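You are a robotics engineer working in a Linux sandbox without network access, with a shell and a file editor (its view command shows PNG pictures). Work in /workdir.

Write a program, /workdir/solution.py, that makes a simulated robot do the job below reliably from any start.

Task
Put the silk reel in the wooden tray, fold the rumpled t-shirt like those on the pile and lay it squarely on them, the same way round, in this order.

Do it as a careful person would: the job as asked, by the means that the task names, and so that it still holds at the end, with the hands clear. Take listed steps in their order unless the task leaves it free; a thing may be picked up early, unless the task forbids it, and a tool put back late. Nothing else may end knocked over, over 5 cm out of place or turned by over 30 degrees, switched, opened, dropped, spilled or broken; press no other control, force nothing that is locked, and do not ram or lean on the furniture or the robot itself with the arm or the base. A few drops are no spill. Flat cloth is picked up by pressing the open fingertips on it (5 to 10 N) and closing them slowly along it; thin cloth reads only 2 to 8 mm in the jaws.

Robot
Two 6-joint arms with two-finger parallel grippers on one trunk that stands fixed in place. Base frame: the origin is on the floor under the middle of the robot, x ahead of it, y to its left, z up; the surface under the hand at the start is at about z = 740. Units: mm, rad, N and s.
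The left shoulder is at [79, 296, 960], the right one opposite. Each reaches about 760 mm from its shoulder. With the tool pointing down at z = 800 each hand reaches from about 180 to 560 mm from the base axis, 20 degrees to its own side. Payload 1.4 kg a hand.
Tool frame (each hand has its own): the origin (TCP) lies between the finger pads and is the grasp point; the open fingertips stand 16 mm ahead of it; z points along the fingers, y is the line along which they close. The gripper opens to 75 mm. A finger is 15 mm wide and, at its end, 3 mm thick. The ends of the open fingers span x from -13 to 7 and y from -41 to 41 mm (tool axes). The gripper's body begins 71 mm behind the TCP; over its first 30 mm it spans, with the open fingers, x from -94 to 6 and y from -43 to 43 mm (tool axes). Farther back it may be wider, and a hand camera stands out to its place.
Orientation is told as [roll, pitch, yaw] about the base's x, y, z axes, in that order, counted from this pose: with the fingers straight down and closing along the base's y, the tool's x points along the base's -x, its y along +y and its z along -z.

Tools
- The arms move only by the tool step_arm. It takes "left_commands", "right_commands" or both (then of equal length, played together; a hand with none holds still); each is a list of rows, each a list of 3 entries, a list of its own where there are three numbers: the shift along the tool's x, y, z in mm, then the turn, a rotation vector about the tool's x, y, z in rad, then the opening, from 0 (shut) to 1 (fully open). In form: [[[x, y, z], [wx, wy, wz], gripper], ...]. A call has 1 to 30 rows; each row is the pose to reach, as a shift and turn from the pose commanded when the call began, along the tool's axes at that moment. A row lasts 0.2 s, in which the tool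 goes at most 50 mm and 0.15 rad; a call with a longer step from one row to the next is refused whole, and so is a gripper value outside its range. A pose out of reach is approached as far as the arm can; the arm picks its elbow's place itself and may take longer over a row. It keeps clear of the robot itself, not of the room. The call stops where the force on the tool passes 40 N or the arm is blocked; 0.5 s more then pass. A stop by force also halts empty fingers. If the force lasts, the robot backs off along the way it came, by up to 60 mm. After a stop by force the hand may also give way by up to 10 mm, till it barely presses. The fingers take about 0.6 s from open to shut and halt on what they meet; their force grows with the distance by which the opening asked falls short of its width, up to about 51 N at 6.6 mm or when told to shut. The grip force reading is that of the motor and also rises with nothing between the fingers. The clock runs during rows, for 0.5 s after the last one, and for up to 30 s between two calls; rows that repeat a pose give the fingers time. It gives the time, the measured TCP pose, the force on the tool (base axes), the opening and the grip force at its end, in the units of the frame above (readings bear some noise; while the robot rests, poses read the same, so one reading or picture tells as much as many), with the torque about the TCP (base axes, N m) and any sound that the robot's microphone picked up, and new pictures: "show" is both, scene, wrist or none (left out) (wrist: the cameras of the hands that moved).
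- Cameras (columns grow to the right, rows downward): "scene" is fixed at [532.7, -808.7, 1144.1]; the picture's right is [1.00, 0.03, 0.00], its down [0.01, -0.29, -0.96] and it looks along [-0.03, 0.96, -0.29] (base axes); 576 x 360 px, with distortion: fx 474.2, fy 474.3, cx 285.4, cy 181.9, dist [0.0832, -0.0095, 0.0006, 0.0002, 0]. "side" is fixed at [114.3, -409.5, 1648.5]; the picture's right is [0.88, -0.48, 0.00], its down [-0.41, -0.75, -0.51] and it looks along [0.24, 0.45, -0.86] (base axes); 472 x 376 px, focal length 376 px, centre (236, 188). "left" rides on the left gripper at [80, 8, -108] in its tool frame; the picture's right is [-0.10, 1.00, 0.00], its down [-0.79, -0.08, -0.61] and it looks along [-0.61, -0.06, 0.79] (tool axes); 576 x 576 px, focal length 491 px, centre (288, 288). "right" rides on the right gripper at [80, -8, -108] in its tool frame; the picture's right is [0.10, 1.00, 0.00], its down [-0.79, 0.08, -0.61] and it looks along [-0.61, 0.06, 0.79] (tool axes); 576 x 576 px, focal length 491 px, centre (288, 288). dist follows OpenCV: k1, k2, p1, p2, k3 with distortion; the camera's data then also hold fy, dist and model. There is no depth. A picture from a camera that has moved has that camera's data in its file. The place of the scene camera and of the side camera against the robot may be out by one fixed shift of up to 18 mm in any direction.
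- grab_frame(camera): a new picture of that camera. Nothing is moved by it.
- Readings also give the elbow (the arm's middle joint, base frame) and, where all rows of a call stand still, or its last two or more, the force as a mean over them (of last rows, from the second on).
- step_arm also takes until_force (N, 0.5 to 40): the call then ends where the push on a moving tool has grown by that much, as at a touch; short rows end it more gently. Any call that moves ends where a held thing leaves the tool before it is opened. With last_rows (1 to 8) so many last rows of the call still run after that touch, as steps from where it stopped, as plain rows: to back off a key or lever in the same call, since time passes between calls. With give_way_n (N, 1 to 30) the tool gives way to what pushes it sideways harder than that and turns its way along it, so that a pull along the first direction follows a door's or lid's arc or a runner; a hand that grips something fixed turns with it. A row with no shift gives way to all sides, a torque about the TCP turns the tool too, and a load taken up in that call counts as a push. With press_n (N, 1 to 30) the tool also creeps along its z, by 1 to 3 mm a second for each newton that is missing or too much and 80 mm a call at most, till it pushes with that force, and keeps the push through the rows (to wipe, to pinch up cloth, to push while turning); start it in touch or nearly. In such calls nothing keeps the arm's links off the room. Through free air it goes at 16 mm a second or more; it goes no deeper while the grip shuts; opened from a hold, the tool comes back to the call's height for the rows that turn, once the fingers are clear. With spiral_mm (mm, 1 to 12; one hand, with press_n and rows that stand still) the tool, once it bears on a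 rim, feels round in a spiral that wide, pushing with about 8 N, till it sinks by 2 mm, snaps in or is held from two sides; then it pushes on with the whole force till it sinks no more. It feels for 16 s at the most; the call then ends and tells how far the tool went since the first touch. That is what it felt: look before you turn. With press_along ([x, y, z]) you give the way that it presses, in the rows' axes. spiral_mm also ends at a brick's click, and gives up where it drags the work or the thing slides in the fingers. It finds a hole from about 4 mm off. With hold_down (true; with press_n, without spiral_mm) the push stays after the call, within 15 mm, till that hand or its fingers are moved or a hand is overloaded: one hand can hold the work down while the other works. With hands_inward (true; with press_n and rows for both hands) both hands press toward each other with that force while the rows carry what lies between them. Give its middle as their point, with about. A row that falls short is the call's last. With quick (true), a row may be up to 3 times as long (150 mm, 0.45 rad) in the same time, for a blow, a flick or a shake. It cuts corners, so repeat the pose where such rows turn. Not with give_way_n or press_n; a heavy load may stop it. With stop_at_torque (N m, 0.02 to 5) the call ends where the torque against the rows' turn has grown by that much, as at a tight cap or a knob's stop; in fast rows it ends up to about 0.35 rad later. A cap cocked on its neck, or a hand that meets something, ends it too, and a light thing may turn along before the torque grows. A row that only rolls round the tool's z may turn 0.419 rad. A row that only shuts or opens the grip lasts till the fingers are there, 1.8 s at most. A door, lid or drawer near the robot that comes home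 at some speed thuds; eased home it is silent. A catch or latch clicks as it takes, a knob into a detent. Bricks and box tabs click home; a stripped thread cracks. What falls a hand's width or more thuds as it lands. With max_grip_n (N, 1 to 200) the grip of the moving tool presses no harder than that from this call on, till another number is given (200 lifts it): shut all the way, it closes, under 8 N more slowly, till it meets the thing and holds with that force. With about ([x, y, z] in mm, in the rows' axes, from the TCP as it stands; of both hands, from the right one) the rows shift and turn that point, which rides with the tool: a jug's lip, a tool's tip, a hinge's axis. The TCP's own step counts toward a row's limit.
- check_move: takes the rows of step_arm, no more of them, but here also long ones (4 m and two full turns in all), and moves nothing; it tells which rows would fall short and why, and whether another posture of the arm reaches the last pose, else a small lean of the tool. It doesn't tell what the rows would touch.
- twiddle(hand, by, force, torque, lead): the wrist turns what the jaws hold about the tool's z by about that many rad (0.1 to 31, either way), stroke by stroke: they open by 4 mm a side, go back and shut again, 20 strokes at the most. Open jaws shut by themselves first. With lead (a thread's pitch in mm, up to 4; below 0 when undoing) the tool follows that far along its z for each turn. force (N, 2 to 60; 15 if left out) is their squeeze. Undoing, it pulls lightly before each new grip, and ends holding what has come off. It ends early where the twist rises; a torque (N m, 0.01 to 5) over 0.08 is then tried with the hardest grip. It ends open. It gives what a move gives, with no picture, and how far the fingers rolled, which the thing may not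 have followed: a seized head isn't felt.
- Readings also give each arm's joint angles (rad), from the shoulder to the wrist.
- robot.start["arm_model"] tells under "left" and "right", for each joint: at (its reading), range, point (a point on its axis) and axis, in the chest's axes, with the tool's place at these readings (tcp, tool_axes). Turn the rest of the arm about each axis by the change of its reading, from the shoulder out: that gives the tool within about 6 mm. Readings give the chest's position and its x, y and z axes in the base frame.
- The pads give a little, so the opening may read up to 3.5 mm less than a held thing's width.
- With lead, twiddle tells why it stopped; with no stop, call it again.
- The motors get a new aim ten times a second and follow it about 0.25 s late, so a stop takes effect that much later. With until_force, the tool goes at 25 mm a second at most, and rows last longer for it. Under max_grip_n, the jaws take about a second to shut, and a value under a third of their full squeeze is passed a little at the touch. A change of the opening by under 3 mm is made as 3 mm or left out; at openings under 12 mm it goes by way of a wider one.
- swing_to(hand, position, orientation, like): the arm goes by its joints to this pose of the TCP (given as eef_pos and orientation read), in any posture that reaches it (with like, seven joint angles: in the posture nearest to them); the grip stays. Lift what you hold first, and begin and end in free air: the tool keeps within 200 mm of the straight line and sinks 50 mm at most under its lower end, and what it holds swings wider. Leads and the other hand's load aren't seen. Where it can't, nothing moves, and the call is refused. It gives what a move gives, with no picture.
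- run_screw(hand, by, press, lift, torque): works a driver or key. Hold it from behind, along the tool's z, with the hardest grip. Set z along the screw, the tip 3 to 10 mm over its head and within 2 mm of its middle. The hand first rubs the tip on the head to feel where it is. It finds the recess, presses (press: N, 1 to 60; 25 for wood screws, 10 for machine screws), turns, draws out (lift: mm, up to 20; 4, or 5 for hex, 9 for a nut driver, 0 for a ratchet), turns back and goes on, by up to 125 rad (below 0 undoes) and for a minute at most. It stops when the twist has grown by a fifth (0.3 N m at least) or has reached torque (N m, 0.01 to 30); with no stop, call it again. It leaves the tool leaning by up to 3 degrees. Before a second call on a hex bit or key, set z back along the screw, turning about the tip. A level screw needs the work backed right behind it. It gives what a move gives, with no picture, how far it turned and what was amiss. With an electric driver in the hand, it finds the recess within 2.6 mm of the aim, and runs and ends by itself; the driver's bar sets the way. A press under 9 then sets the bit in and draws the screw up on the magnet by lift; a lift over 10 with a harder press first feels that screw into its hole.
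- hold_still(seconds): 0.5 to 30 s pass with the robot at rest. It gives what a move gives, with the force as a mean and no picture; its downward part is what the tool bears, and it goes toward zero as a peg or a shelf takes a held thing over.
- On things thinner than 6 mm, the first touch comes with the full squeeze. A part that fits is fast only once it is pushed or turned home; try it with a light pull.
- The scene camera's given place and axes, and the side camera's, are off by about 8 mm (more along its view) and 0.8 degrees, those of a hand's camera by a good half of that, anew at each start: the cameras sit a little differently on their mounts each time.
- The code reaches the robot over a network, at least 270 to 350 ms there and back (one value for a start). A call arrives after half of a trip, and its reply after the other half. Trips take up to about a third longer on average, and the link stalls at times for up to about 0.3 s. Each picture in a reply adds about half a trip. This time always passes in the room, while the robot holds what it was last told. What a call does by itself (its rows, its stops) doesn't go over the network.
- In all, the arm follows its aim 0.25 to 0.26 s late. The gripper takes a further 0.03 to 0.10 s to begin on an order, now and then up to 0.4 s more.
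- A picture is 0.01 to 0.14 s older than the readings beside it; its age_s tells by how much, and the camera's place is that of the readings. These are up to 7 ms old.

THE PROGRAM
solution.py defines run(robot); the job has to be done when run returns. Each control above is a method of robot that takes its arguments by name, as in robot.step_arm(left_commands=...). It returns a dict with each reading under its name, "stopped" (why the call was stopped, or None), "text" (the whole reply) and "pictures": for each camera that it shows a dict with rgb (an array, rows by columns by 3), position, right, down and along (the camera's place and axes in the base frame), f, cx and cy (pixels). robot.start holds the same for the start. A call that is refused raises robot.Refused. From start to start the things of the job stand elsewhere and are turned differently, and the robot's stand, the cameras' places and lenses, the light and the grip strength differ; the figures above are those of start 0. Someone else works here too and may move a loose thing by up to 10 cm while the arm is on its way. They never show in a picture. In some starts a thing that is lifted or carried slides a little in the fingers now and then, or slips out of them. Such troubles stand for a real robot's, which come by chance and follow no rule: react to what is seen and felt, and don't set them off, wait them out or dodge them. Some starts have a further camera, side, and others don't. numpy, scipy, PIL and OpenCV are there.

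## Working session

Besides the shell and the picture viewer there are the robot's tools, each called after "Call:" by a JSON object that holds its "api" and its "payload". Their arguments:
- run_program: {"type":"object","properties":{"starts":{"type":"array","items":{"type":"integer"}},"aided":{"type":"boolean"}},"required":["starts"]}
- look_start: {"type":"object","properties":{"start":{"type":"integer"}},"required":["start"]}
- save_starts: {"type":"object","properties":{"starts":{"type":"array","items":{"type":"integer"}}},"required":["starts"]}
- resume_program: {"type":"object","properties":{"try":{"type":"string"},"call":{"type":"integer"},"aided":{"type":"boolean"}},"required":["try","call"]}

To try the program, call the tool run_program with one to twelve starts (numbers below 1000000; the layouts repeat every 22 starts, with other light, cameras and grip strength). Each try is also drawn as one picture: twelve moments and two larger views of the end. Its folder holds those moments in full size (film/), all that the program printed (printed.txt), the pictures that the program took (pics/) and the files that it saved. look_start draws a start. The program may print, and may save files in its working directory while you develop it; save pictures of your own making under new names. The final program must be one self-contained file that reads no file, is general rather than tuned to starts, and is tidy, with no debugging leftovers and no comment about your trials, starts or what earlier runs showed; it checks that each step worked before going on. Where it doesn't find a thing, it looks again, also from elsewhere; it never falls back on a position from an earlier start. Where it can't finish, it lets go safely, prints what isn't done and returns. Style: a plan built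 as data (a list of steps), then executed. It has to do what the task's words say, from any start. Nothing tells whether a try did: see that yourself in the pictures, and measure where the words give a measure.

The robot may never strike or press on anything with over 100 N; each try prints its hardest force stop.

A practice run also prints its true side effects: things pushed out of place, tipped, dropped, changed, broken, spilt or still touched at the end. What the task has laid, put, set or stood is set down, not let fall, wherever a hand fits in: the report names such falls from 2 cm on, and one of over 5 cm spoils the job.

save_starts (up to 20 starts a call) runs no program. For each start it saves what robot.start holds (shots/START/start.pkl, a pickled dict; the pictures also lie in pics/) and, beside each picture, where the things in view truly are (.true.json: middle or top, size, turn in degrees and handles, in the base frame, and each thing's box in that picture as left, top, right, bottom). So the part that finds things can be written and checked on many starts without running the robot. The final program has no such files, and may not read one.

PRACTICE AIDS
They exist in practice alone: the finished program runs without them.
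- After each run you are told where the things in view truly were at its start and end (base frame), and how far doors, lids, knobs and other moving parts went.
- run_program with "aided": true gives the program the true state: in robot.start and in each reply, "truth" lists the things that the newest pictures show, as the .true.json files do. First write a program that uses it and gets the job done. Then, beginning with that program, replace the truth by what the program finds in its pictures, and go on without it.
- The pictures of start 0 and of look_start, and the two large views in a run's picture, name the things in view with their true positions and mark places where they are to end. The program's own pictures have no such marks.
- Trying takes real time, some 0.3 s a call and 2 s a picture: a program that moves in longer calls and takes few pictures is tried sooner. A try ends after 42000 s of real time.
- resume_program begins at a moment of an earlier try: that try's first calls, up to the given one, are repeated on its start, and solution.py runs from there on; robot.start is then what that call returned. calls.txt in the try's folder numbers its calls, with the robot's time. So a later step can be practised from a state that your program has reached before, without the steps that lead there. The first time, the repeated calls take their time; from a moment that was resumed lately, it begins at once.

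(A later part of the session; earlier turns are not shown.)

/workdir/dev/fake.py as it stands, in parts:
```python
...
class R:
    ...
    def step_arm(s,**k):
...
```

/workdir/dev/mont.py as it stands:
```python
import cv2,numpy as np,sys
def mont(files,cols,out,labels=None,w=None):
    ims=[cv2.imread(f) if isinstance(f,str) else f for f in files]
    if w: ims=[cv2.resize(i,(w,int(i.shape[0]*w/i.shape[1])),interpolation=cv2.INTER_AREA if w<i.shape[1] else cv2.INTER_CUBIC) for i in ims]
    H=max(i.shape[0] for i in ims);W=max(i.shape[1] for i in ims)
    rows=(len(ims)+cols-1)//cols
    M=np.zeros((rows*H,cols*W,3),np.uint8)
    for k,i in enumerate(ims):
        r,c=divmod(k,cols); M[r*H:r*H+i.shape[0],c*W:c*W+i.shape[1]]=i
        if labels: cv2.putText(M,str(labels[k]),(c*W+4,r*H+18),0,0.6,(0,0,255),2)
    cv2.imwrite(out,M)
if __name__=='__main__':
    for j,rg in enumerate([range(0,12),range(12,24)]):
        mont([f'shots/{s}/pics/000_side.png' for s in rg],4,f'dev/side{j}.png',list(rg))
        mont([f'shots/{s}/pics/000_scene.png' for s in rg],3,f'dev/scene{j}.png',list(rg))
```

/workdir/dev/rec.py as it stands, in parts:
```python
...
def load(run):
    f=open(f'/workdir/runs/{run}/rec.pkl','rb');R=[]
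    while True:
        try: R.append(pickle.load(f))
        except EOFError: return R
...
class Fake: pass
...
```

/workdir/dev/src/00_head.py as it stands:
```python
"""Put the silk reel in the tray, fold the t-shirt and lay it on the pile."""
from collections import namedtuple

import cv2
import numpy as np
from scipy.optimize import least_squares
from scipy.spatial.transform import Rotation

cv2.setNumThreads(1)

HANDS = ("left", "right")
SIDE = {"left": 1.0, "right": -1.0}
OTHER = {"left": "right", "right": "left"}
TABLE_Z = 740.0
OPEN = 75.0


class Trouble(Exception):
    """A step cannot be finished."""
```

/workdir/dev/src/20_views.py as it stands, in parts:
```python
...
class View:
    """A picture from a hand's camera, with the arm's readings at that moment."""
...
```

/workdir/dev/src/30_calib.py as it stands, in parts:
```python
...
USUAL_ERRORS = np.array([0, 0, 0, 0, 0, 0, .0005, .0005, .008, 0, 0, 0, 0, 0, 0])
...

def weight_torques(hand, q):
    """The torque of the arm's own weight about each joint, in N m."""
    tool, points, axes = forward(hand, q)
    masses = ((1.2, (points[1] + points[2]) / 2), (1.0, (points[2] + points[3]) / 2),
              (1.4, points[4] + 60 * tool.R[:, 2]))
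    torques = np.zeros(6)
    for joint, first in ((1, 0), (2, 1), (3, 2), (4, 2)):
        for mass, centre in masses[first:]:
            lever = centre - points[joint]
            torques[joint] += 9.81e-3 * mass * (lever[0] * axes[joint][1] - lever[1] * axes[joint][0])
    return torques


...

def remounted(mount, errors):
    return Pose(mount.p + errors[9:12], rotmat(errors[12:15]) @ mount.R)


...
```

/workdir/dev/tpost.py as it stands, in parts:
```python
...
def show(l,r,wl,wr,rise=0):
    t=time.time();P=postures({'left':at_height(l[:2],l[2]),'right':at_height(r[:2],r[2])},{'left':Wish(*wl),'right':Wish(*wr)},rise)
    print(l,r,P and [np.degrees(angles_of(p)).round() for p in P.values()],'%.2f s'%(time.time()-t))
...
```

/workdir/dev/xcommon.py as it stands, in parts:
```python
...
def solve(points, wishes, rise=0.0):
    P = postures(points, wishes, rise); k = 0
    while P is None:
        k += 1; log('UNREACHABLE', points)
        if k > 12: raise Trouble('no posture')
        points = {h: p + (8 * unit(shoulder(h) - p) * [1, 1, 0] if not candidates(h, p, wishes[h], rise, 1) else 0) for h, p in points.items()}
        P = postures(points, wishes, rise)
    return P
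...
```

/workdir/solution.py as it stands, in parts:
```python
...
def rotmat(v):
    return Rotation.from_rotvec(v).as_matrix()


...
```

```bash
cd /workdir/dev && mkdir -p old && cp -r src old/src_a && cp xcommon.py old/ && rm src/12_postures.py && cat > src/10_geometry.py <<'E'

# ---------------------------------------------------------------- geometry and kinematics

Pose = namedtuple("Pose", "p R")
DOWN = np.diag([-1.0, 1.0, -1.0])
TIP = np.array([-2.0, 0.0, 16.0])            # middle between the fingertips, from the TCP in tool axes
WRIST_TO_TIP = TIP + [44.0, 0.0, 166.3]
UPPER_ARM, FOREARM = 264.0, np.hypot(245.0, 60.0)
LINK_OFFSETS = np.array([(0, 0, 0), (20, 0, 0), (0, 0, UPPER_ARM), (245, 0, 60), (0, 0, -74), (0, 0, 0)])
JOINT_AXES = (2, 1, 1, 1, 0, 2)
JOINT_ZEROS = np.array([0, 0, -np.pi / 2, -np.pi / 2, 0, 0])
JOINT_LOW = np.array([-2.55, -1.50, 0.30, -1.55, -1.55, -2.07])
JOINT_HIGH = np.array([2.55, 2.02, 3.02, 1.55, 1.55, 2.07])


def turned(axis, angle):
    """The turn about a base axis (0, 1 or 2), for one angle or an array of them."""
    i, j = (axis + 1) % 3, (axis + 2) % 3
    R = np.zeros(np.shape(angle) + (3, 3))
    R[..., axis, axis] = 1
    R[..., i, i] = R[..., j, j] = np.cos(angle)
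    R[..., j, i], R[..., i, j] = np.sin(angle), -np.sin(angle)
    return R


def rotvec(R):
    return Rotation.from_matrix(R).as_rotvec()


def norm(v):
    return float(np.linalg.norm(v))


def unit(v):
    return np.asarray(v, float) / max(norm(v), 1e-9)


def wrap(a):
    return (a + np.pi) % (2 * np.pi) - np.pi


def heading(v):
    return np.arctan2(np.asarray(v)[..., 1], np.asarray(v)[..., 0])


def direction(a):
    return np.array([np.cos(a), np.sin(a)])


def at_height(xy, h):
    """The point h mm over the table at xy."""
    return np.array([xy[0], xy[1], TABLE_Z + h])


def shoulder(hand):
    return np.array([60.0, 300.0 * SIDE[hand], 960.0])


def azimuth(hand, p):
    return heading(np.asarray(p)[:2] - shoulder(hand)[:2])


def reach(hand, p):
    return norm(np.asarray(p)[:2] - shoulder(hand)[:2])


def attitude(yaw, tilt=0.0):
    """Fingers down, the camera facing along yaw, then the fingertips swung out that way by tilt."""
    return turned(2, yaw) @ turned(1, -np.asarray(tilt)) @ DOWN


def angles_of(R):
    """The yaw and the tilt of an attitude."""
    yaw = wrap(heading(R[:, 1]) - np.pi / 2)
    return yaw, np.arctan2(R[:2, 2] @ direction(yaw), -R[2, 2])


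def forward(hand, q):
    """The fingertips' pose at joint angles q (one set or many), with each link's origin and axes."""
    p, R = shoulder(hand) + np.zeros(q.shape[:-1] + (3,)), np.eye(3)
    origins, frames = [], []
    for joint, axis in enumerate(JOINT_AXES):
        p = p + R @ LINK_OFFSETS[joint]
        R = R @ turned(axis, q[..., joint] + JOINT_ZEROS[joint])
        origins.append(p)
        frames.append(R)
    return Pose(p + R @ DOWN @ WRIST_TO_TIP, R @ DOWN), origins, frames


def inverse(hand, pose):
    """The joint angles for a fingertip pose; a pose too far away gives a stretched arm."""
    w = pose.p - pose.R @ WRIST_TO_TIP - shoulder(hand)
    swing = heading(w)
    A = turned(2, -swing) @ pose.R
    lean = np.arcsin(np.clip(A[1, 2], -1, 1))
    pitch = np.arctan2(-A[0, 2], -A[2, 2])
    G = turned(0, -lean) @ turned(1, -pitch) @ A @ DOWN
    r, z = np.hypot(w[0], w[1]) - 20 + 74 * np.sin(pitch), w[2] + 74 * np.cos(pitch)
    bend = np.arccos(np.clip((r * r + z * z - UPPER_ARM ** 2 - FOREARM ** 2) / (2 * UPPER_ARM * FOREARM), -1, 1))
    lift = np.arctan2(r, z) - np.arctan2(FOREARM * np.sin(bend), UPPER_ARM + FOREARM * np.cos(bend))
    elbow = bend + np.arctan2(60, 245)
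    return np.array([swing, lift, elbow, pitch + np.pi - lift - elbow, lean, heading(G[:, 0])])


def load_torques(origins, frames, point, weight):
    """The torque (N m) about each joint of a weight (N) that hangs at a point."""
    torques = []
    for origin, frame, axis in zip(origins, frames, JOINT_AXES):
        lever = point - origin
        torques.append(lever[..., 0] * frame[..., 1, axis] - lever[..., 1] * frame[..., 0, axis])
    return 1e-3 * weight * np.stack(torques, axis=-1)


def weight_torques(hand, q):
    """The torque of the arm's own weight about each joint."""
    tool, origins, frames = forward(hand, q)
    parts = ((11.8, (origins[1] + origins[2]) / 2, 1), (9.8, (origins[2] + origins[3]) / 2, 2),
             (13.7, origins[4] + 60 * tool.R[..., 2], 4))
    return sum(load_torques(origins, frames, centre, weight) * (np.arange(6) <= last) for weight, centre, last in parts)


def bent(q, torques, errors):
    """The angles at which the links truly stand when the joints read q."""
    return q + errors[:6] + torques * [0, errors[6], errors[7], errors[8], errors[8], 0]

E
cat > src/12_paths.py <<'E'

# ---------------------------------------------------------------- planning the way of both arms
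# A goal is a place for the fingertips with a wished yaw and tilt. Its slack tells how much each may be missed:
# mm across, mm in height, rad of yaw, rad of tilt, and rad out of level between the two fingertips.

Goal = namedtuple("Goal", "p yaw tilt slack")
ROAM, LOOK = (60, 12, 2.0, 1.5, 2.0), (8, 8, 0.08, 0.05, 0.2)
CARRY, LEVEL = (0.7, 0.7, 0.5, 0.6, 1.0), (0.5, 0.5, 0.2, 0.3, 0.01)
KNOT_SPACING, JOINT_STEP = 35.0, 0.3
PLATFORM_FRONT, PLATFORM_Z, PLATFORM_HALF = 165.0, 845.5, 26.5

# An arm as balls (link, x, y, z, radius): the hand with its camera, the wrist, the forearm and the upper arm.
BALLS = np.array([(5, -36, 0, -146, 24), (5, -39, 42, -91, 14), (5, -39, -42, -91, 14), (5, 41, 48, -98, 20),
                  (5, 41, -48, -98, 20), (5, 0, 0, -51, 32), (5, 0, 0, 0, 34), (5, -64, 0, -53, 10),
                  (5, -122, 0, -44, 18), (4, 55, 0, 0, 38), (4, 106, 0, 0, 42), (3, 0, 0, 0, 44)]
                 + [(2, x, 0, 60, 36) for x in (200, 155, 110, 65, 20)]
                 + [(1, 0, 0, z, 45) for z in (50, 105, 160, 215)] + [(2, 0, 0, 0, 56)], float)
RADII = BALLS[:, 4]
HAND_PART, UPPER_PART = slice(1, 10), slice(17, 21)


def ball_centres(hand, q):
    _, origins, frames = forward(hand, q)
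    return np.stack([origins[int(ball[0])] + frames[int(ball[0])] @ ball[1:4] for ball in BALLS], axis=-2)


def ball_gaps(a, b, radii_a, radii_b):
    """For each ball of a, the gap to the nearest ball of b."""
    squares = (a * a).sum(axis=-1)[..., None] + (b * b).sum(axis=-1)[..., None, :] - 2 * a @ b.swapaxes(-1, -2)
    return (np.sqrt(np.maximum(squares, 1e-6)) - radii_b).min(axis=-1) - radii_a


def crowding(room, wanted, scale):
    return (np.maximum(wanted - room, 0) / scale) ** 2


def shortcomings(arms, q, goals, margin):
    """How badly the joint angles (..., knot, hand, joint) miss the goals or crowd joint ends and obstacles."""
    terms, centres = [], []
    for index, hand in enumerate(HANDS):
        own, goal = q[..., index, :], goals[hand]
        tip = arms[hand].true_pose(own)
        terms += [(tip.p - goal.p) / goal.slack[:, [0, 0, 1]],
                  (wrap(heading(tip.R[..., 1]) - np.pi / 2 - goal.yaw) / goal.slack[:, 2])[..., None],
                  (tip.R[..., 2] - attitude(goal.yaw, goal.tilt)[..., 2]) / goal.slack[:, 3:4],
                  tip.R[..., 2, 1:2] / goal.slack[:, 4:],
                  crowding(np.minimum(own - JOINT_LOW, JOINT_HIGH - own), 0.14 + margin / 300, 0.035),
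                  crowding(own[..., 2:3], 0.9, 0.4)]
        centres.append(ball_centres(hand, own))
        near, radii = centres[-1][..., HAND_PART, :], RADII[HAND_PART]
        to_platform = np.hypot(near[..., 0] - PLATFORM_FRONT, np.maximum(abs(near[..., 2] - PLATFORM_Z) - PLATFORM_HALF, 0))
        to_arm = ball_gaps(near, centres[-1][..., UPPER_PART, :], radii, RADII[UPPER_PART])
        terms += [crowding(gap, wanted + margin, 10) for gap, wanted in
                  ((to_platform - radii, 20), (to_arm, 30), (near[..., 2] - radii - TABLE_Z, 40))]
    return np.concatenate(terms + [crowding(ball_gaps(*centres, RADII, RADII), 25 + margin, 12)], axis=-1)


def knots_through(arms, stations, way):
    """Goals at short steps from where the hands are through the stations; a hand left out stays."""
    last = {hand: arms[hand].goal for hand in HANDS}
    knots = {hand: [] for hand in HANDS}
    for station in stations:
        ends = {hand: station.get(hand, last[hand]) for hand in HANDS}
        count = max(int(norm(ends[hand].p - last[hand].p) / KNOT_SPACING + abs(ends[hand].yaw - last[hand].yaw) / 0.4)
                    for hand in HANDS) + 1
        for hand in HANDS:
            a, b = last[hand], ends[hand]
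            for s in np.arange(1, count + 1) / count:
                slack = way if way and s < 1 and hand in station else b.slack
                knots[hand].append(Goal(*(u + (v - u) * s for u, v in zip(a[:3], b[:3])), slack))
        last = ends
    return knots


def first_guess(hand, goal):
    """Joint angles for a goal, with the fingers swung outward as far as reach demands."""
    outward = azimuth(hand, goal.p)
    for swing in np.arange(0, 1.6, 0.1):
        R = turned(2, outward) @ turned(1, -swing) @ turned(2, -outward) @ attitude(goal.yaw, goal.tilt)
        q = inverse(hand, Pose(goal.p, R))
        if q[2] > 0.7 and q[3] < 1.45:
            break
    return np.clip(q, JOINT_LOW + 0.2, JOINT_HIGH - 0.1)


def smooth_path(arms, knots, margin=0.0):
    """The joint angles (knot, hand, joint) that best meet the knots on a smooth way from the present ones."""
    goals = {hand: Goal(*map(np.array, zip(*knots[hand]))) for hand in HANDS}
    q = np.array([[first_guess(hand, goal) for goal in knots[hand]] for hand in HANDS]).swapaxes(0, 1)
    start, count = np.array([[arms[hand].q for hand in HANDS]]), len(q)
    steps = np.kron(np.eye(count) - np.eye(count, k=-1), np.eye(12)) / JOINT_STEP
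    stiffness, nudges = steps.T @ steps, 1e-5 * np.eye(13, 12, k=-1).reshape(13, 1, 2, 6)

    def cost(path):
        return np.sum(shortcomings(arms, path, goals, margin) ** 2) + np.sum((steps @ (path - start).ravel()) ** 2)

    best, damping = cost(q), 30.0
    for _ in range(60):
        misses = shortcomings(arms, q + nudges, goals, margin)
        slopes = (misses[1:] - misses[0]).swapaxes(0, 1) / 1e-5
        curvature = block_diag(*(slopes @ slopes.swapaxes(1, 2))) + stiffness
        gradient = (slopes @ misses[0][..., None]).ravel() + stiffness @ (q - start).ravel()
        while damping < 1e8:
            trial = q - np.linalg.solve(curvature + damping * np.eye(q.size), gradient).reshape(q.shape)
            if cost(trial) < best:
                break
            damping *= 4
        else:
            break
        gain, q, damping = best - cost(trial), trial, damping / 3
        best -= gain
        if gain < 0.002 * count and damping < 100:
            break
    return q

E
cat > src/40_rig.py <<'E'

# ---------------------------------------------------------------- moving the arms

ROW_TIME, ROW_SHIFT, ROW_TURN = 0.2, 46.0, 0.135
JOINT_STIFFNESS = np.array([80.0, 80.0, 80.0, 10.0, 10.0, 10.0])        # N m per rad
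JOINT_FRICTION = np.array([0.004, 0.013, 0.008, 0.007, 0.006, 0.006])   # by which a joint trails its command, in rad


class Arm:
    """What is known of one arm: its errors, the angles q that it should read, and those that it was told."""

    def __init__(self, hand, q, opening):
        self.hand, self.opening = hand, opening
        self.errors, self.clear = USUAL_ERRORS.copy(), None
        self.rest_at(q)

    def rest_at(self, q):
        self.q = self.told = q
        tip = self.true_pose(q)
        self.goal = Goal(tip.p, *angles_of(tip.R), LOOK)

    def true_pose(self, q):
        return forward(self.hand, bent(q, weight_torques(self.hand, q), self.errors))[0]

    def leading(self, path):
        """The commands for a path: they run ahead of it by as much as friction holds the joints back."""
        lead, commands = np.clip(self.told - self.q, -JOINT_FRICTION, JOINT_FRICTION), []
        for before, q in zip([self.q, *path], path):
            lead = np.clip(lead + 1.5 * (q - before), -JOINT_FRICTION, JOINT_FRICTION)
            commands.append(q + lead)
        return commands

    def pressing(self, force):
        """The command that presses the fingertips straight down where they are."""
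        tip, origins, frames = forward(self.hand, self.q)
        torques = load_torques(origins, frames, tip.p, force)
        return self.q + torques / JOINT_STIFFNESS + JOINT_FRICTION * np.tanh(torques / 0.1)

    def rows(self, commands, openings):
        start, poses = forward(self.hand, self.told)[0], forward(self.hand, np.array(commands))[0]
        shifts = (poses.p - poses.R @ TIP - start.p + start.R @ TIP) @ start.R
        return [[shift.tolist(), turn.tolist(), float(opening / OPEN)]
                for shift, turn, opening in zip(shifts, rotvec(start.R.T @ poses.R), openings)]


class Rig:
    """Both arms, moved together along planned paths."""

    def __init__(self, robot):
        self.robot, self.reply = robot, robot.start
        self.arms = {hand: Arm(hand, inverse(hand, self.reading(hand)), OPEN if self.width(hand) > 40 else 0.0)
                     for hand in HANDS}

    def reading(self, hand):
        R = Rotation.from_euler("xyz", self.reply[hand + "_orientation"]).as_matrix() @ DOWN
        return Pose(np.array(self.reply[hand + "_eef_pos"]) + R @ TIP, R)

    def pose(self, hand):
        """Where the fingertips truly are."""
        return self.arms[hand].true_pose(inverse(hand, self.reading(hand)))

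    def width(self, hand):
        return self.reply[hand + "_gripper_width"]

    def views(self):
        pictures = self.reply.get("pictures") or {}
        return [View(self.arms[hand], pictures[hand], self.reading(hand)) for hand in HANDS if hand in pictures]

    def restart(self, hands=HANDS):
        """Sets the commands to where the hands are, so that shifts count from a known pose."""
        for hand in hands:
            pose = self.reading(hand)
            self.arms[hand].rest_at(inverse(hand, pose))
            try:
                self.reply = self.robot.swing_to(hand=hand, position=(pose.p - pose.R @ TIP).tolist(),
                                                 orientation=Rotation.from_matrix(pose.R @ DOWN).as_euler("xyz").tolist())
            except self.robot.Refused:
                continue

    def play(self, commands, openings=None, **options):
        """Runs one call, with a row for each command. Raises Stopped if it is cut short."""
        for hand, track in commands.items():
            arm = self.arms[hand]
            widths = (openings or {}).get(hand, [arm.opening] * len(track))
            options[hand + "_commands"] = arm.rows(track, widths)
            arm.told, arm.opening = track[-1], widths[-1]
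        self.reply = self.robot.step_arm(**options)
        stopped = self.reply["stopped"] or next((key for key in self.reply if "out of reach" in key), None)
        if stopped:
            self.restart(commands)
            raise Stopped(stopped)

    def in_rows(self, path, speed):
        """The commands of both arms for a path, at steps that fit into a row."""
        knots = {hand: [arm.told, *arm.leading(path[:, index])] for index, (hand, arm) in enumerate(self.arms.items())}
        needs = []
        for hand in HANDS:
            tips = forward(hand, np.array(knots[hand]))[0]
            needs += [np.linalg.norm(np.diff(tips.p - tips.R @ TIP, axis=0), axis=1) / min(speed * ROW_TIME, ROW_SHIFT),
                      np.linalg.norm(rotvec(tips.R[:-1].swapaxes(1, 2) @ tips.R[1:]), axis=1) / ROW_TURN]
        times = np.r_[0, np.cumsum(np.max(needs, axis=0) + 1e-3)]
        rows = np.linspace(0, times[-1], int(times[-1]) + 2)[1:]
        return {hand: np.column_stack([np.interp(rows, times, joint) for joint in np.transpose(knots[hand])])
                for hand in HANDS}

    def in_reach(self, commands):
        count = len(commands["left"])
        picked = np.unique(np.linspace(0, count - 1, min(count, 30)).round().astype(int))
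        rows = {hand + "_commands": arm.rows(commands[hand][picked], [arm.opening] * 30) for hand, arm in self.arms.items()}
        return "fall short" not in self.robot.check_move(**rows)["text"]

    def move(self, *stations, speed=200, way=None, rest=0, show="none", **options):
        """Takes the hands through the stations, each a goal for one hand or both."""
        knots = knots_through(self.arms, stations, way)
        for margin in (0, 12, 28):
            path = smooth_path(self.arms, knots, margin)
            commands = self.in_rows(path, speed)
            if self.in_reach(commands):
                break
        else:
            raise Trouble("the arms find no way")
        count = len(commands["left"])
        rows = np.minimum(np.arange(count + rest), count - 1)
        parts = np.array_split(rows, -(-len(rows) // 30))
        for part in parts:
            self.play({hand: commands[hand][part] for hand in HANDS}, show=show if part is parts[-1] else "none", **options)
        for index, (hand, arm) in enumerate(self.arms.items()):
            arm.q, arm.goal = path[-1, index], knots[hand][-1]

    def set_jaws(self, hands, openings, **options):
        """Steps the jaws through the openings while the hands stand still."""
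        self.play({hand: [self.arms[hand].told] * len(openings) for hand in hands},
                  {hand: openings for hand in hands}, **options)

    def look(self, station):
        """Takes the open hands to the station, through free air, and returns what their cameras show."""
        for hand in station:
            self.arms[hand].opening = OPEN
        self.move(station, speed=230, way=ROAM, rest=1, show="wrist")
        return [view for view in self.views() if view.arm.hand in station]


def viewpoint(hand, radius, inward, height, tilt=0.0, turn=0.0):
    """A goal by its distance from the shoulder and by angles in degrees, mirrored for the two hands."""
    swing = -SIDE[hand] * np.radians(inward)
    place = shoulder(hand)[:2] + radius * direction(swing)
    return Goal(at_height(place, height), swing + SIDE[hand] * np.radians(turn), np.radians(tilt), LOOK)

E
python3 - <<'E'
import re
p='/workdir/dev/src/00_head.py';s=open(p).read()
s=s.replace("from scipy.optimize","from scipy.linalg import block_diag\nfrom scipy.optimize")
s=s.replace('''"""A step cannot be finished."""
''','''"""A step cannot be finished."""


class Stopped(Trouble):
    """A move was cut short."""
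''')
open(p,'w').write(s)
p='/workdir/dev/src/30_calib.py';s=open(p).read()
a=s.index('def weight_torques');b=s.index('def remounted')
s=s[:a]+s[b:]
s=s.replace("rotmat(errors[12:15])","Rotation.from_rotvec(errors[12:15]).as_matrix()")
open(p,'w').write(s)
E
cat > tplan.py <<'E'
from rec import *
import pickle
st=pickle.load(open('/workdir/shots/0/start.pkl','rb'))
f=Fake();f.start=st;rig=Rig(f)
old={};exec(''.join(open(f).read() for f in sorted(glob.glob('/workdir/dev/old/src_a/[0-3]*.py'))),old)
q=np.array([.3,.5,1.2,.9,.2,.4])
print(forward('left',q)[0],old['forward']('left',q)[0]);print(weight_torques('left',q),old['weight_torques']('left',q))
print(ball_centres('left',q)[:12]-old['balls']('left',forward('left',q)[0])[:12])
def go(*stations,way=None):
    t=time.process_time();k=knots_through(rig.arms,stations,way);P=smooth_path(rig.arms,k);c=rig.in_rows(P,150)
    g=ball_gaps(ball_centres('left',P[:,0]),ball_centres('right',P[:,1]),RADII,RADII).min()
    out=''
    for i,h in enumerate(HANDS):
        a=rig.arms[h];tip=a.true_pose(P[:,i]);e=np.linalg.norm(tip.p-np.array([x.p for x in k[h]]),axis=1)
        a.q,a.told,a.goal=P[-1,i],c[h][-1],k[h][-1]
        out+=' | %s err max %.0f end %.1f yaw/tilt %s lean %.0f lim %.2f'%(h[0],e.max(),e[-1],np.degrees(angles_of(tip.R[-1])).round(),np.degrees(np.arccos(-tip.R[:,2,2])).max(),np.minimum(P[:,i]-JOINT_LOW,JOINT_HIGH-P[:,i]).min())
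    print('%.1fs N%d rows%d gap %.0f'%(time.process_time()-t,len(P),len(c['left']),g),out)
if __name__=='__main__':
  for Ph,Ps,yaw in (((275,30),(556,-21),0),((288,-70),(569,-122),0),((232,105),(510,45),-.1),((262,175),(535,150),.1)):
    print(Ph)
    go({h:viewpoint(h,230,35,195,-15) for h in HANDS},way=ROAM)
    g=lambda h:{'left':Goal(at_height(Ph,h),yaw-.2,0,LEVEL),'right':Goal(at_height(Ps,h),yaw,0,LEVEL)}
    go(g(90),way=ROAM);go(g(0))
    th=np.radians(-22);d=direction(th);n=direction(th+np.pi/2);C=np.array([440,0])
    line=lambda u,h:{'left':Goal(at_height(C-188*d+u*n,h),th,0,CARRY),'right':Goal(at_height(C+180*d+u*n,h),th,0,CARRY)}
    go({k:v._replace(slack=CARRY) for k,v in g(100).items()},line(-40,370))
    go(line(-90,345),line(120,180),line(-93,8))
    go(line(-93,100))
    bar=lambda c,t,h,s:{k:Goal(at_height(c+SIDE[k]*82*direction(t+np.pi/2),h),t-SIDE[k]*np.pi/2,.2,s) for k in HANDS}
    go(bar(C,th,90,LEVEL),way=ROAM);go(bar(C,th,0,LEVEL));go(bar(C,th,285,CARRY))
    pile=np.array({30:(338,-367),-70:(388,-467),105:(338,-267),175:(388,-217)}[Ph[1]])
    go(bar(pile+[125,0],0,285,CARRY));go(bar(pile+[-108,0],0,55,CARRY));go(bar(pile+[-108,0],0,150,CARRY))
E
python3 tplan.py
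```

```text
Pose(p=array([527.91, 465.87, 980.38]), R=array([[-0.6 , -0.68,  0.42],
       [-0.59,  0.74,  0.34],
       [-0.54, -0.04, -0.84]])) Pose(p=array([527.91, 465.87, 980.38]), R=array([[-0.6 , -0.68,  0.42],
       [-0.59,  0.74,  0.34],
       [-0.54, -0.04, -0.84]]))
[ 0.    9.32  5.6   0.94 -0.14  0.  ] [ 0.    9.34  5.61  0.94 -0.14  0.  ]
[[-0.13 -0.1   0.25]
 [-0.13 -0.1   0.25]
 [-0.13 -0.1   0.25]
 [-0.13 -0.1   0.25]
 [-0.13 -0.1   0.25]
 [-0.13 -0.1   0.25]
 [-0.13 -0.1   0.25]
 [-0.13 -0.1   0.25]
 [-0.13 -0.1   0.25]
 [ 0.   -0.    0.  ]
 [ 0.   -0.    0.  ]
 [ 0.   -0.    0.  ]]
(275, 30)
0.1s N9 rows8 gap 36  | l err max 9 end 0.3 yaw/tilt [-35. -15.] lean 15 lim 0.13 | r err max 1 end 0.5 yaw/tilt [ 35. -15.] lean 15 lim 0.13
0.1s N12 rows12 gap 21  | l err max 5 end 0.0 yaw/tilt [-12.  -0.] lean 13 lim 0.18 | r err max 4 end 0.0 yaw/tilt [ 3. 25.] lean 25 lim 0.16
0.0s N3 rows4 gap 30  | l err max 0 end 0.0 yaw/tilt [-11.  -2.] lean 2 lim 0.73 | r err max 0 end 0.0 yaw/tilt [ 1. 21.] lean 23 lim 0.37
0.1s N13 rows14 gap 28  | l err max 0 end 0.0 yaw/tilt [-22.  24.] lean 26 lim 0.13 | r err max 0 end 0.0 yaw/tilt [-19.  46.] lean 49 lim 0.39
0.1s N18 rows21 gap 60  | l err max 0 end 0.0 yaw/tilt [-19.   8.] lean 24 lim 0.13 | r err max 0 end 0.0 yaw/tilt [-25.  11.] lean 49 lim 0.36
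0.0s N3 rows4 gap 44  | l err max 0 end 0.0 yaw/tilt [-21.   7.] lean 7 lim 0.73 | r err max 0 end 0.0 yaw/tilt [-23.  13.] lean 15 lim 0.48
0.1s N12 rows14 gap 18  | l err max 14 end 0.0 yaw/tilt [-108.   24.] lean 24 lim 0.48 | r err max 18 end 0.0 yaw/tilt [68. 13.] lean 15 lim 0.49
0.1s N3 rows4 gap 20  | l err max 0 end 0.0 yaw/tilt [-112.   23.] lean 23 lim 0.54 | r err max 0 end 0.0 yaw/tilt [68. 15.] lean 15 lim 0.91
0.1s N9 rows11 gap 22  | l err max 0 end 0.0 yaw/tilt [-113.   18.] lean 23 lim 0.16 | r err max 0 end 0.1 yaw/tilt [68. 24.] lean 25 lim 0.37
0.1s N12 rows13 gap 25  | l err max 0 end 0.0 yaw/tilt [-91.  65.] lean 66 lim 0.19 | r err max 0 end 0.0 yaw/tilt [84.  2.] lean 22 lim 0.13
0.1s N10 rows12 gap 43  | l err max 0 end 0.0 yaw/tilt [-94.  33.] lean 62 lim 0.38 | r err max 0 end 0.0 yaw/tilt [79.  9.] lean 19 lim 0.13
0.0s N3 rows4 gap 36  | l err max 0 end 0.0 yaw/tilt [-91.  36.] lean 36 lim 0.45 | r err max 0 end 0.0 yaw/tilt [80.  3.] lean 15 lim 0.13
(288, -70)
0.1s N16 rows16 gap 23  | l err max 2 end 0.4 yaw/tilt [-35. -15.] lean 32 lim 0.13 | r err max 2 end 0.6 yaw/tilt [ 35. -15.] lean 15 lim 0.13
0.1s N12 rows12 gap 22  | l err max 5 end 0.0 yaw/tilt [-13.   5.] lean 14 lim 0.17 | r err max 6 end 0.0 yaw/tilt [ 2. 19.] lean 19 lim 0.16
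0.1s N3 rows4 gap 30  | l err max 0 end 0.0 yaw/tilt [-11.  -1.] lean 2 lim 0.56 | r err max 0 end 0.0 yaw/tilt [ 0. 14.] lean 16 lim 0.42
0.1s N12 rows14 gap 22  | l err max 0 end 0.0 yaw/tilt [-22.  24.] lean 26 lim 0.13 | r err max 0 end 0.0 yaw/tilt [-17.  46.] lean 50 lim 0.39
0.1s N18 rows21 gap 60  | l err max 0 end 0.0 yaw/tilt [-19.   8.] lean 24 lim 0.13 | r err max 0 end 0.0 yaw/tilt [-25.  11.] lean 49 lim 0.36
0.0s N3 rows4 gap 44  | l err max 0 end 0.0 yaw/tilt [-21.   7.] lean 7 lim 0.73 | r err max 0 end 0.0 yaw/tilt [-23.  13.] lean 15 lim 0.48
0.1s N12 rows14 gap 18  | l err max 14 end 0.0 yaw/tilt [-108.   24.] lean 24 lim 0.48 | r err max 18 end 0.0 yaw/tilt [68. 13.] lean 15 lim 0.49
0.1s N3 rows4 gap 20  | l err max 0 end 0.0 yaw/tilt [-112.   23.] lean 23 lim 0.54 | r err max 0 end 0.0 yaw/tilt [68. 15.] lean 15 lim 0.91
0.1s N9 rows11 gap 22  | l err max 0 end 0.0 yaw/tilt [-113.   18.] lean 23 lim 0.16 | r err max 0 end 0.1 yaw/tilt [68. 24.] lean 25 lim 0.37
0.5s N15 rows21 gap 23  | l err max 27 end 27.5 yaw/tilt [-33.  97.] lean 100 lim 0.05 | r err max 0 end 0.0 yaw/tilt [85. -1.] lean 25 lim 0.13
0.4s N10 rows16 gap 73  | l err max 14 end 0.0 yaw/tilt [-85.  61.] lean 97 lim 0.07 | r err max 0 end 0.0 yaw/tilt [67.  8.] lean 19 lim 0.13
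0.0s N3 rows4 gap 63  | l err max 0 end 0.0 yaw/tilt [-87.  62.] lean 62 lim 0.44 | r err max 0 end 0.0 yaw/tilt [71. -1.] lean 7 lim 0.13
(232, 105)
0.1s N19 rows19 gap 24  | l err max 1 end 0.4 yaw/tilt [-35. -15.] lean 55 lim 0.13 | r err max 2 end 0.6 yaw/tilt [ 35. -15.] lean 15 lim 0.13
0.0s N12 rows12 gap 18  | l err max 6 end 0.0 yaw/tilt [-18.  -1.] lean 13 lim 0.18 | r err max 4 end 0.0 yaw/tilt [-0. 26.] lean 26 lim 0.15
0.0s N3 rows4 gap 35  | l err max 0 end 0.0 yaw/tilt [-15.  10.] lean 10 lim 0.62 | r err max 0 end 0.0 yaw/tilt [-4. 22.] lean 24 lim 0.35
0.1s N13 rows15 gap 40  | l err max 0 end 0.0 yaw/tilt [-23.  24.] lean 26 lim 0.13 | r err max 0 end 0.0 yaw/tilt [-21.  45.] lean 49 lim 0.39
0.1s N18 rows21 gap 60  | l err max 0 end 0.0 yaw/tilt [-19.   8.] lean 24 lim 0.13 | r err max 0 end 0.0 yaw/tilt [-25.  11.] lean 49 lim 0.36
0.0s N3 rows4 gap 44  | l err max 0 end 0.0 yaw/tilt [-21.   7.] lean 7 lim 0.73 | r err max 0 end 0.0 yaw/tilt [-23.  13.] lean 15 lim 0.48
0.1s N12 rows14 gap 18  | l err max 14 end 0.0 yaw/tilt [-108.   24.] lean 24 lim 0.48 | r err max 18 end 0.0 yaw/tilt [68. 13.] lean 15 lim 0.49
0.1s N3 rows4 gap 20  | l err max 0 end 0.0 yaw/tilt [-112.   23.] lean 23 lim 0.54 | r err max 0 end 0.0 yaw/tilt [68. 15.] lean 15 lim 0.91
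0.1s N9 rows11 gap 22  | l err max 0 end 0.0 yaw/tilt [-113.   18.] lean 23 lim 0.16 | r err max 0 end 0.1 yaw/tilt [68. 24.] lean 25 lim 0.37
0.1s N9 rows10 gap 25  | l err max 0 end 0.0 yaw/tilt [-95.  47.] lean 50 lim 0.19 | r err max 0 end 0.0 yaw/tilt [83.  5.] lean 22 lim 0.13
0.1s N10 rows12 gap 22  | l err max 0 end 0.0 yaw/tilt [-93.  14.] lean 46 lim 0.41 | r err max 0 end 0.2 yaw/tilt [86. 20.] lean 24 lim 0.15
0.0s N3 rows4 gap 22  | l err max 0 end 0.0 yaw/tilt [-93.  19.] lean 19 lim 0.49 | r err max 0 end 0.0 yaw/tilt [87. 18.] lean 23 lim 0.21
(262, 175)
0.1s N13 rows12 gap 23  | l err max 2 end 0.4 yaw/tilt [-35. -15.] lean 16 lim 0.13 | r err max 3 end 0.7 yaw/tilt [ 35. -15.] lean 17 lim 0.13
0.1s N14 rows15 gap 18  | l err max 2 end 0.0 yaw/tilt [-7. 22.] lean 22 lim 0.19 | r err max 4 end 0.0 yaw/tilt [19. 44.] lean 44 lim 0.17
0.0s N3 rows6 gap 11  | l err max 0 end 0.0 yaw/tilt [20. -2.] lean 19 lim 0.45 | r err max 0 end 0.0 yaw/tilt [41. 38.] lean 41 lim 0.26
0.1s N15 rows18 gap 20  | l err max 0 end 0.0 yaw/tilt [-23.  23.] lean 26 lim 0.13 | r err max 0 end 0.0 yaw/tilt [-21.  45.] lean 49 lim 0.35
0.1s N18 rows21 gap 60  | l err max 0 end 0.0 yaw/tilt [-19.   8.] lean 24 lim 0.13 | r err max 0 end 0.0 yaw/tilt [-25.  11.] lean 49 lim 0.36
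0.0s N3 rows4 gap 44  | l err max 0 end 0.0 yaw/tilt [-21.   7.] lean 7 lim 0.73 | r err max 0 end 0.0 yaw/tilt [-23.  13.] lean 15 lim 0.48
0.1s N12 rows14 gap 18  | l err max 14 end 0.0 yaw/tilt [-108.   24.] lean 24 lim 0.48 | r err max 18 end 0.0 yaw/tilt [68. 13.] lean 15 lim 0.49
0.1s N3 rows4 gap 20  | l err max 0 end 0.0 yaw/tilt [-112.   23.] lean 23 lim 0.54 | r err max 0 end 0.0 yaw/tilt [68. 15.] lean 15 lim 0.91
0.1s N9 rows11 gap 22  | l err max 0 end 0.0 yaw/tilt [-113.   18.] lean 23 lim 0.16 | r err max 0 end 0.1 yaw/tilt [68. 24.] lean 25 lim 0.37
0.1s N8 rows9 gap 26  | l err max 0 end 0.0 yaw/tilt [-95.  44.] lean 49 lim 0.20 | r err max 0 end 0.0 yaw/tilt [84.  9.] lean 22 lim 0.13
0.1s N10 rows12 gap 22  | l err max 0 end 0.0 yaw/tilt [-93.  12.] lean 44 lim 0.42 | r err max 0 end 0.0 yaw/tilt [86. 22.] lean 27 lim 0.15
0.1s N3 rows4 gap 22  | l err max 0 end 0.0 yaw/tilt [-92.  17.] lean 17 lim 0.49 | r err max 0 end 0.0 yaw/tilt [87. 20.] lean 25 lim 0.39
```

```bash
cd /workdir/dev && ls src && python3 - <<'E'
import json,numpy as np
for s in range(22):
    T={}
    import glob
    for f in glob.glob(f'/workdir/shots/{s}/pics/000_*.true.json'):
        for t in json.load(open(f))['things']:
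            if 'centre' in t and not (t['name'].startswith('folded') and t['centre'][2]<760) and not (t['name']=='wooden tray' and 'wooden tray' in T): T[t['name']]=t
    r=[t for k,t in T.items() if k.startswith('rumpled')][0];c=np.array(r['own_corners'])
    neck=[v for k,v in r.items() if 'neck' in k or 'top_edge' in k or 'top edge' in k]
    ang=np.degrees(np.arctan2(*(c[2]-c[1])[1::-1]))+32
    print(s,'hemR',c[1][:2],'tipR',c[2][:2],'neck',neck,'ang %.0f'%ang,'tray',T['wooden tray']['centre'][:2],'reel',T.get('silk reel',{}).get('centre',[0,0])[:2],'pile',[t['centre'][:2] for k,t in T.items() if k.startswith('folded')])
E
```

```text
00_head.py
10_geometry.py
12_paths.py
20_views.py
30_calib.py
40_rig.py
50_map.py
0 hemR [173.  49.] tipR [ 415. -121.] neck [[547.0, 110.0, 742.0]] ang -3 tray [285.0, 405.0] reel [666.0, -145.0] pile [[338.0, -267.0]]
1 hemR [202.  91.] tipR [473. -26.] neck [[555.0, 227.0, 742.0]] ang 9 tray [288.0, 479.0] reel [574.0, -149.0] pile [[338.0, -217.0]]
2 hemR [188.  79.] tipR [438. -79.] neck [[559.0, 158.0, 742.0]] ang -0 tray [375.0, 512.0] reel [514.0, -280.0] pile [[338.0, -267.0]]
3 hemR [238. -90.] tipR [ 519. -182.] neck [[578.0, 77.0, 742.0]] ang 14 tray [260.0, 352.0] reel [546.0, -187.0] pile [[338.0, -367.0]]
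4 hemR [220.  50.] tipR [ 465. -115.] neck [[593.0, 118.0, 742.0]] ang -2 tray [341.0, 524.0] reel [546.0, -260.0] pile [[338.0, -267.0]]
5 hemR [197.  83.] tipR [446. -75.] neck [[568.0, 161.0, 742.0]] ang -0 tray [353.0, 463.0] reel [602.0, -231.0] pile [[338.0, -267.0]]
6 hemR [220.  55.] tipR [489. -69.] neck [[577.0, 181.0, 742.0]] ang 7 tray [370.0, 437.0] reel [617.0, -86.0] pile [[338.0, -267.0]]
7 hemR [222.  84.] tipR [462. -89.] neck [[596.0, 141.0, 742.0]] ang -4 tray [265.0, 396.0] reel [533.0, -244.0] pile [[338.0, -267.0]]
8 hemR [214.  69.] tipR [479. -59.] neck [[573.0, 189.0, 742.0]] ang 6 tray [375.0, 476.0] reel [541.0, -316.0] pile [[338.0, -217.0]]
9 hemR [ 167. -103.] tipR [ 412. -268.] neck [[540.0, -35.0, 742.0]] ang -2 tray [340.0, 280.0] reel [542.0, -431.0] pile [[338.0, -417.0]]
10 hemR [221.  39.] tipR [490. -84.] neck [[577.0, 167.0, 742.0]] ang 7 tray [352.0, 465.0] reel [544.0, -71.0] pile [[338.0, -267.0]]
11 hemR [215.  91.] tipR [484. -29.] neck [[570.0, 223.0, 742.0]] ang 8 tray [365.0, 481.0] reel [650.0, 27.0] pile [[338.0, -217.0]]
12 hemR [230. -32.] tipR [ 505. -140.] neck [[579.0, 115.0, 742.0]] ang 11 tray [360.0, 470.0] reel [583.0, -178.0] pile [[338.0, -317.0]]
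13 hemR [ 244. -115.] tipR [ 485. -285.] neck [[618.0, -55.0, 742.0]] ang -3 tray [361.0, 220.0] reel [580.0, -335.0] pile [[388.0, -467.0]]
14 hemR [251. -13.] tipR [ 501. -171.] neck [[622.0, 66.0, 742.0]] ang -0 tray [392.0, 457.0] reel [536.0, -225.0] pile [[338.0, -317.0]]
15 hemR [216. -26.] tipR [ 467. -183.] neck [[586.0, 55.0, 742.0]] ang -0 tray [266.0, 271.0] reel [532.0, -309.0] pile [[338.0, -367.0]]
16 hemR [ 229. -127.] tipR [ 480. -284.] neck [[599.0, -46.0, 742.0]] ang -0 tray [349.0, 303.0] reel [577.0, -325.0] pile [[338.0, -417.0]]
17 hemR [254.   4.] tipR [ 476. -191.] neck [[632.0, 24.0, 742.0]] ang -9 tray [341.0, 375.0] reel [583.0, -304.0] pile [[388.0, -367.0]]
18 hemR [ 262. -118.] tipR [ 520. -263.] neck [[628.0, -20.0, 742.0]] ang 3 tray [355.0, 319.0] reel [581.0, -379.0] pile [[388.0, -417.0]]
19 hemR [236.  77.] tipR [484. -82.] neck [[607.0, 154.0, 742.0]] ang -1 tray [401.0, 534.0] reel [572.0, -228.0] pile [[388.0, -217.0]]
20 hemR [251. -89.] tipR [ 508. -235.] neck [[618.0, 7.0, 742.0]] ang 2 tray [333.0, 214.0] reel [573.0, -294.0] pile [[388.0, -417.0]]
21 hemR [ 310. -188.] tipR [ 581. -306.] neck [[665.0, -54.0, 742.0]] ang 8 tray [424.0, 320.0] reel [589.0, -356.0] pile [[388.0, -467.0]]
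```

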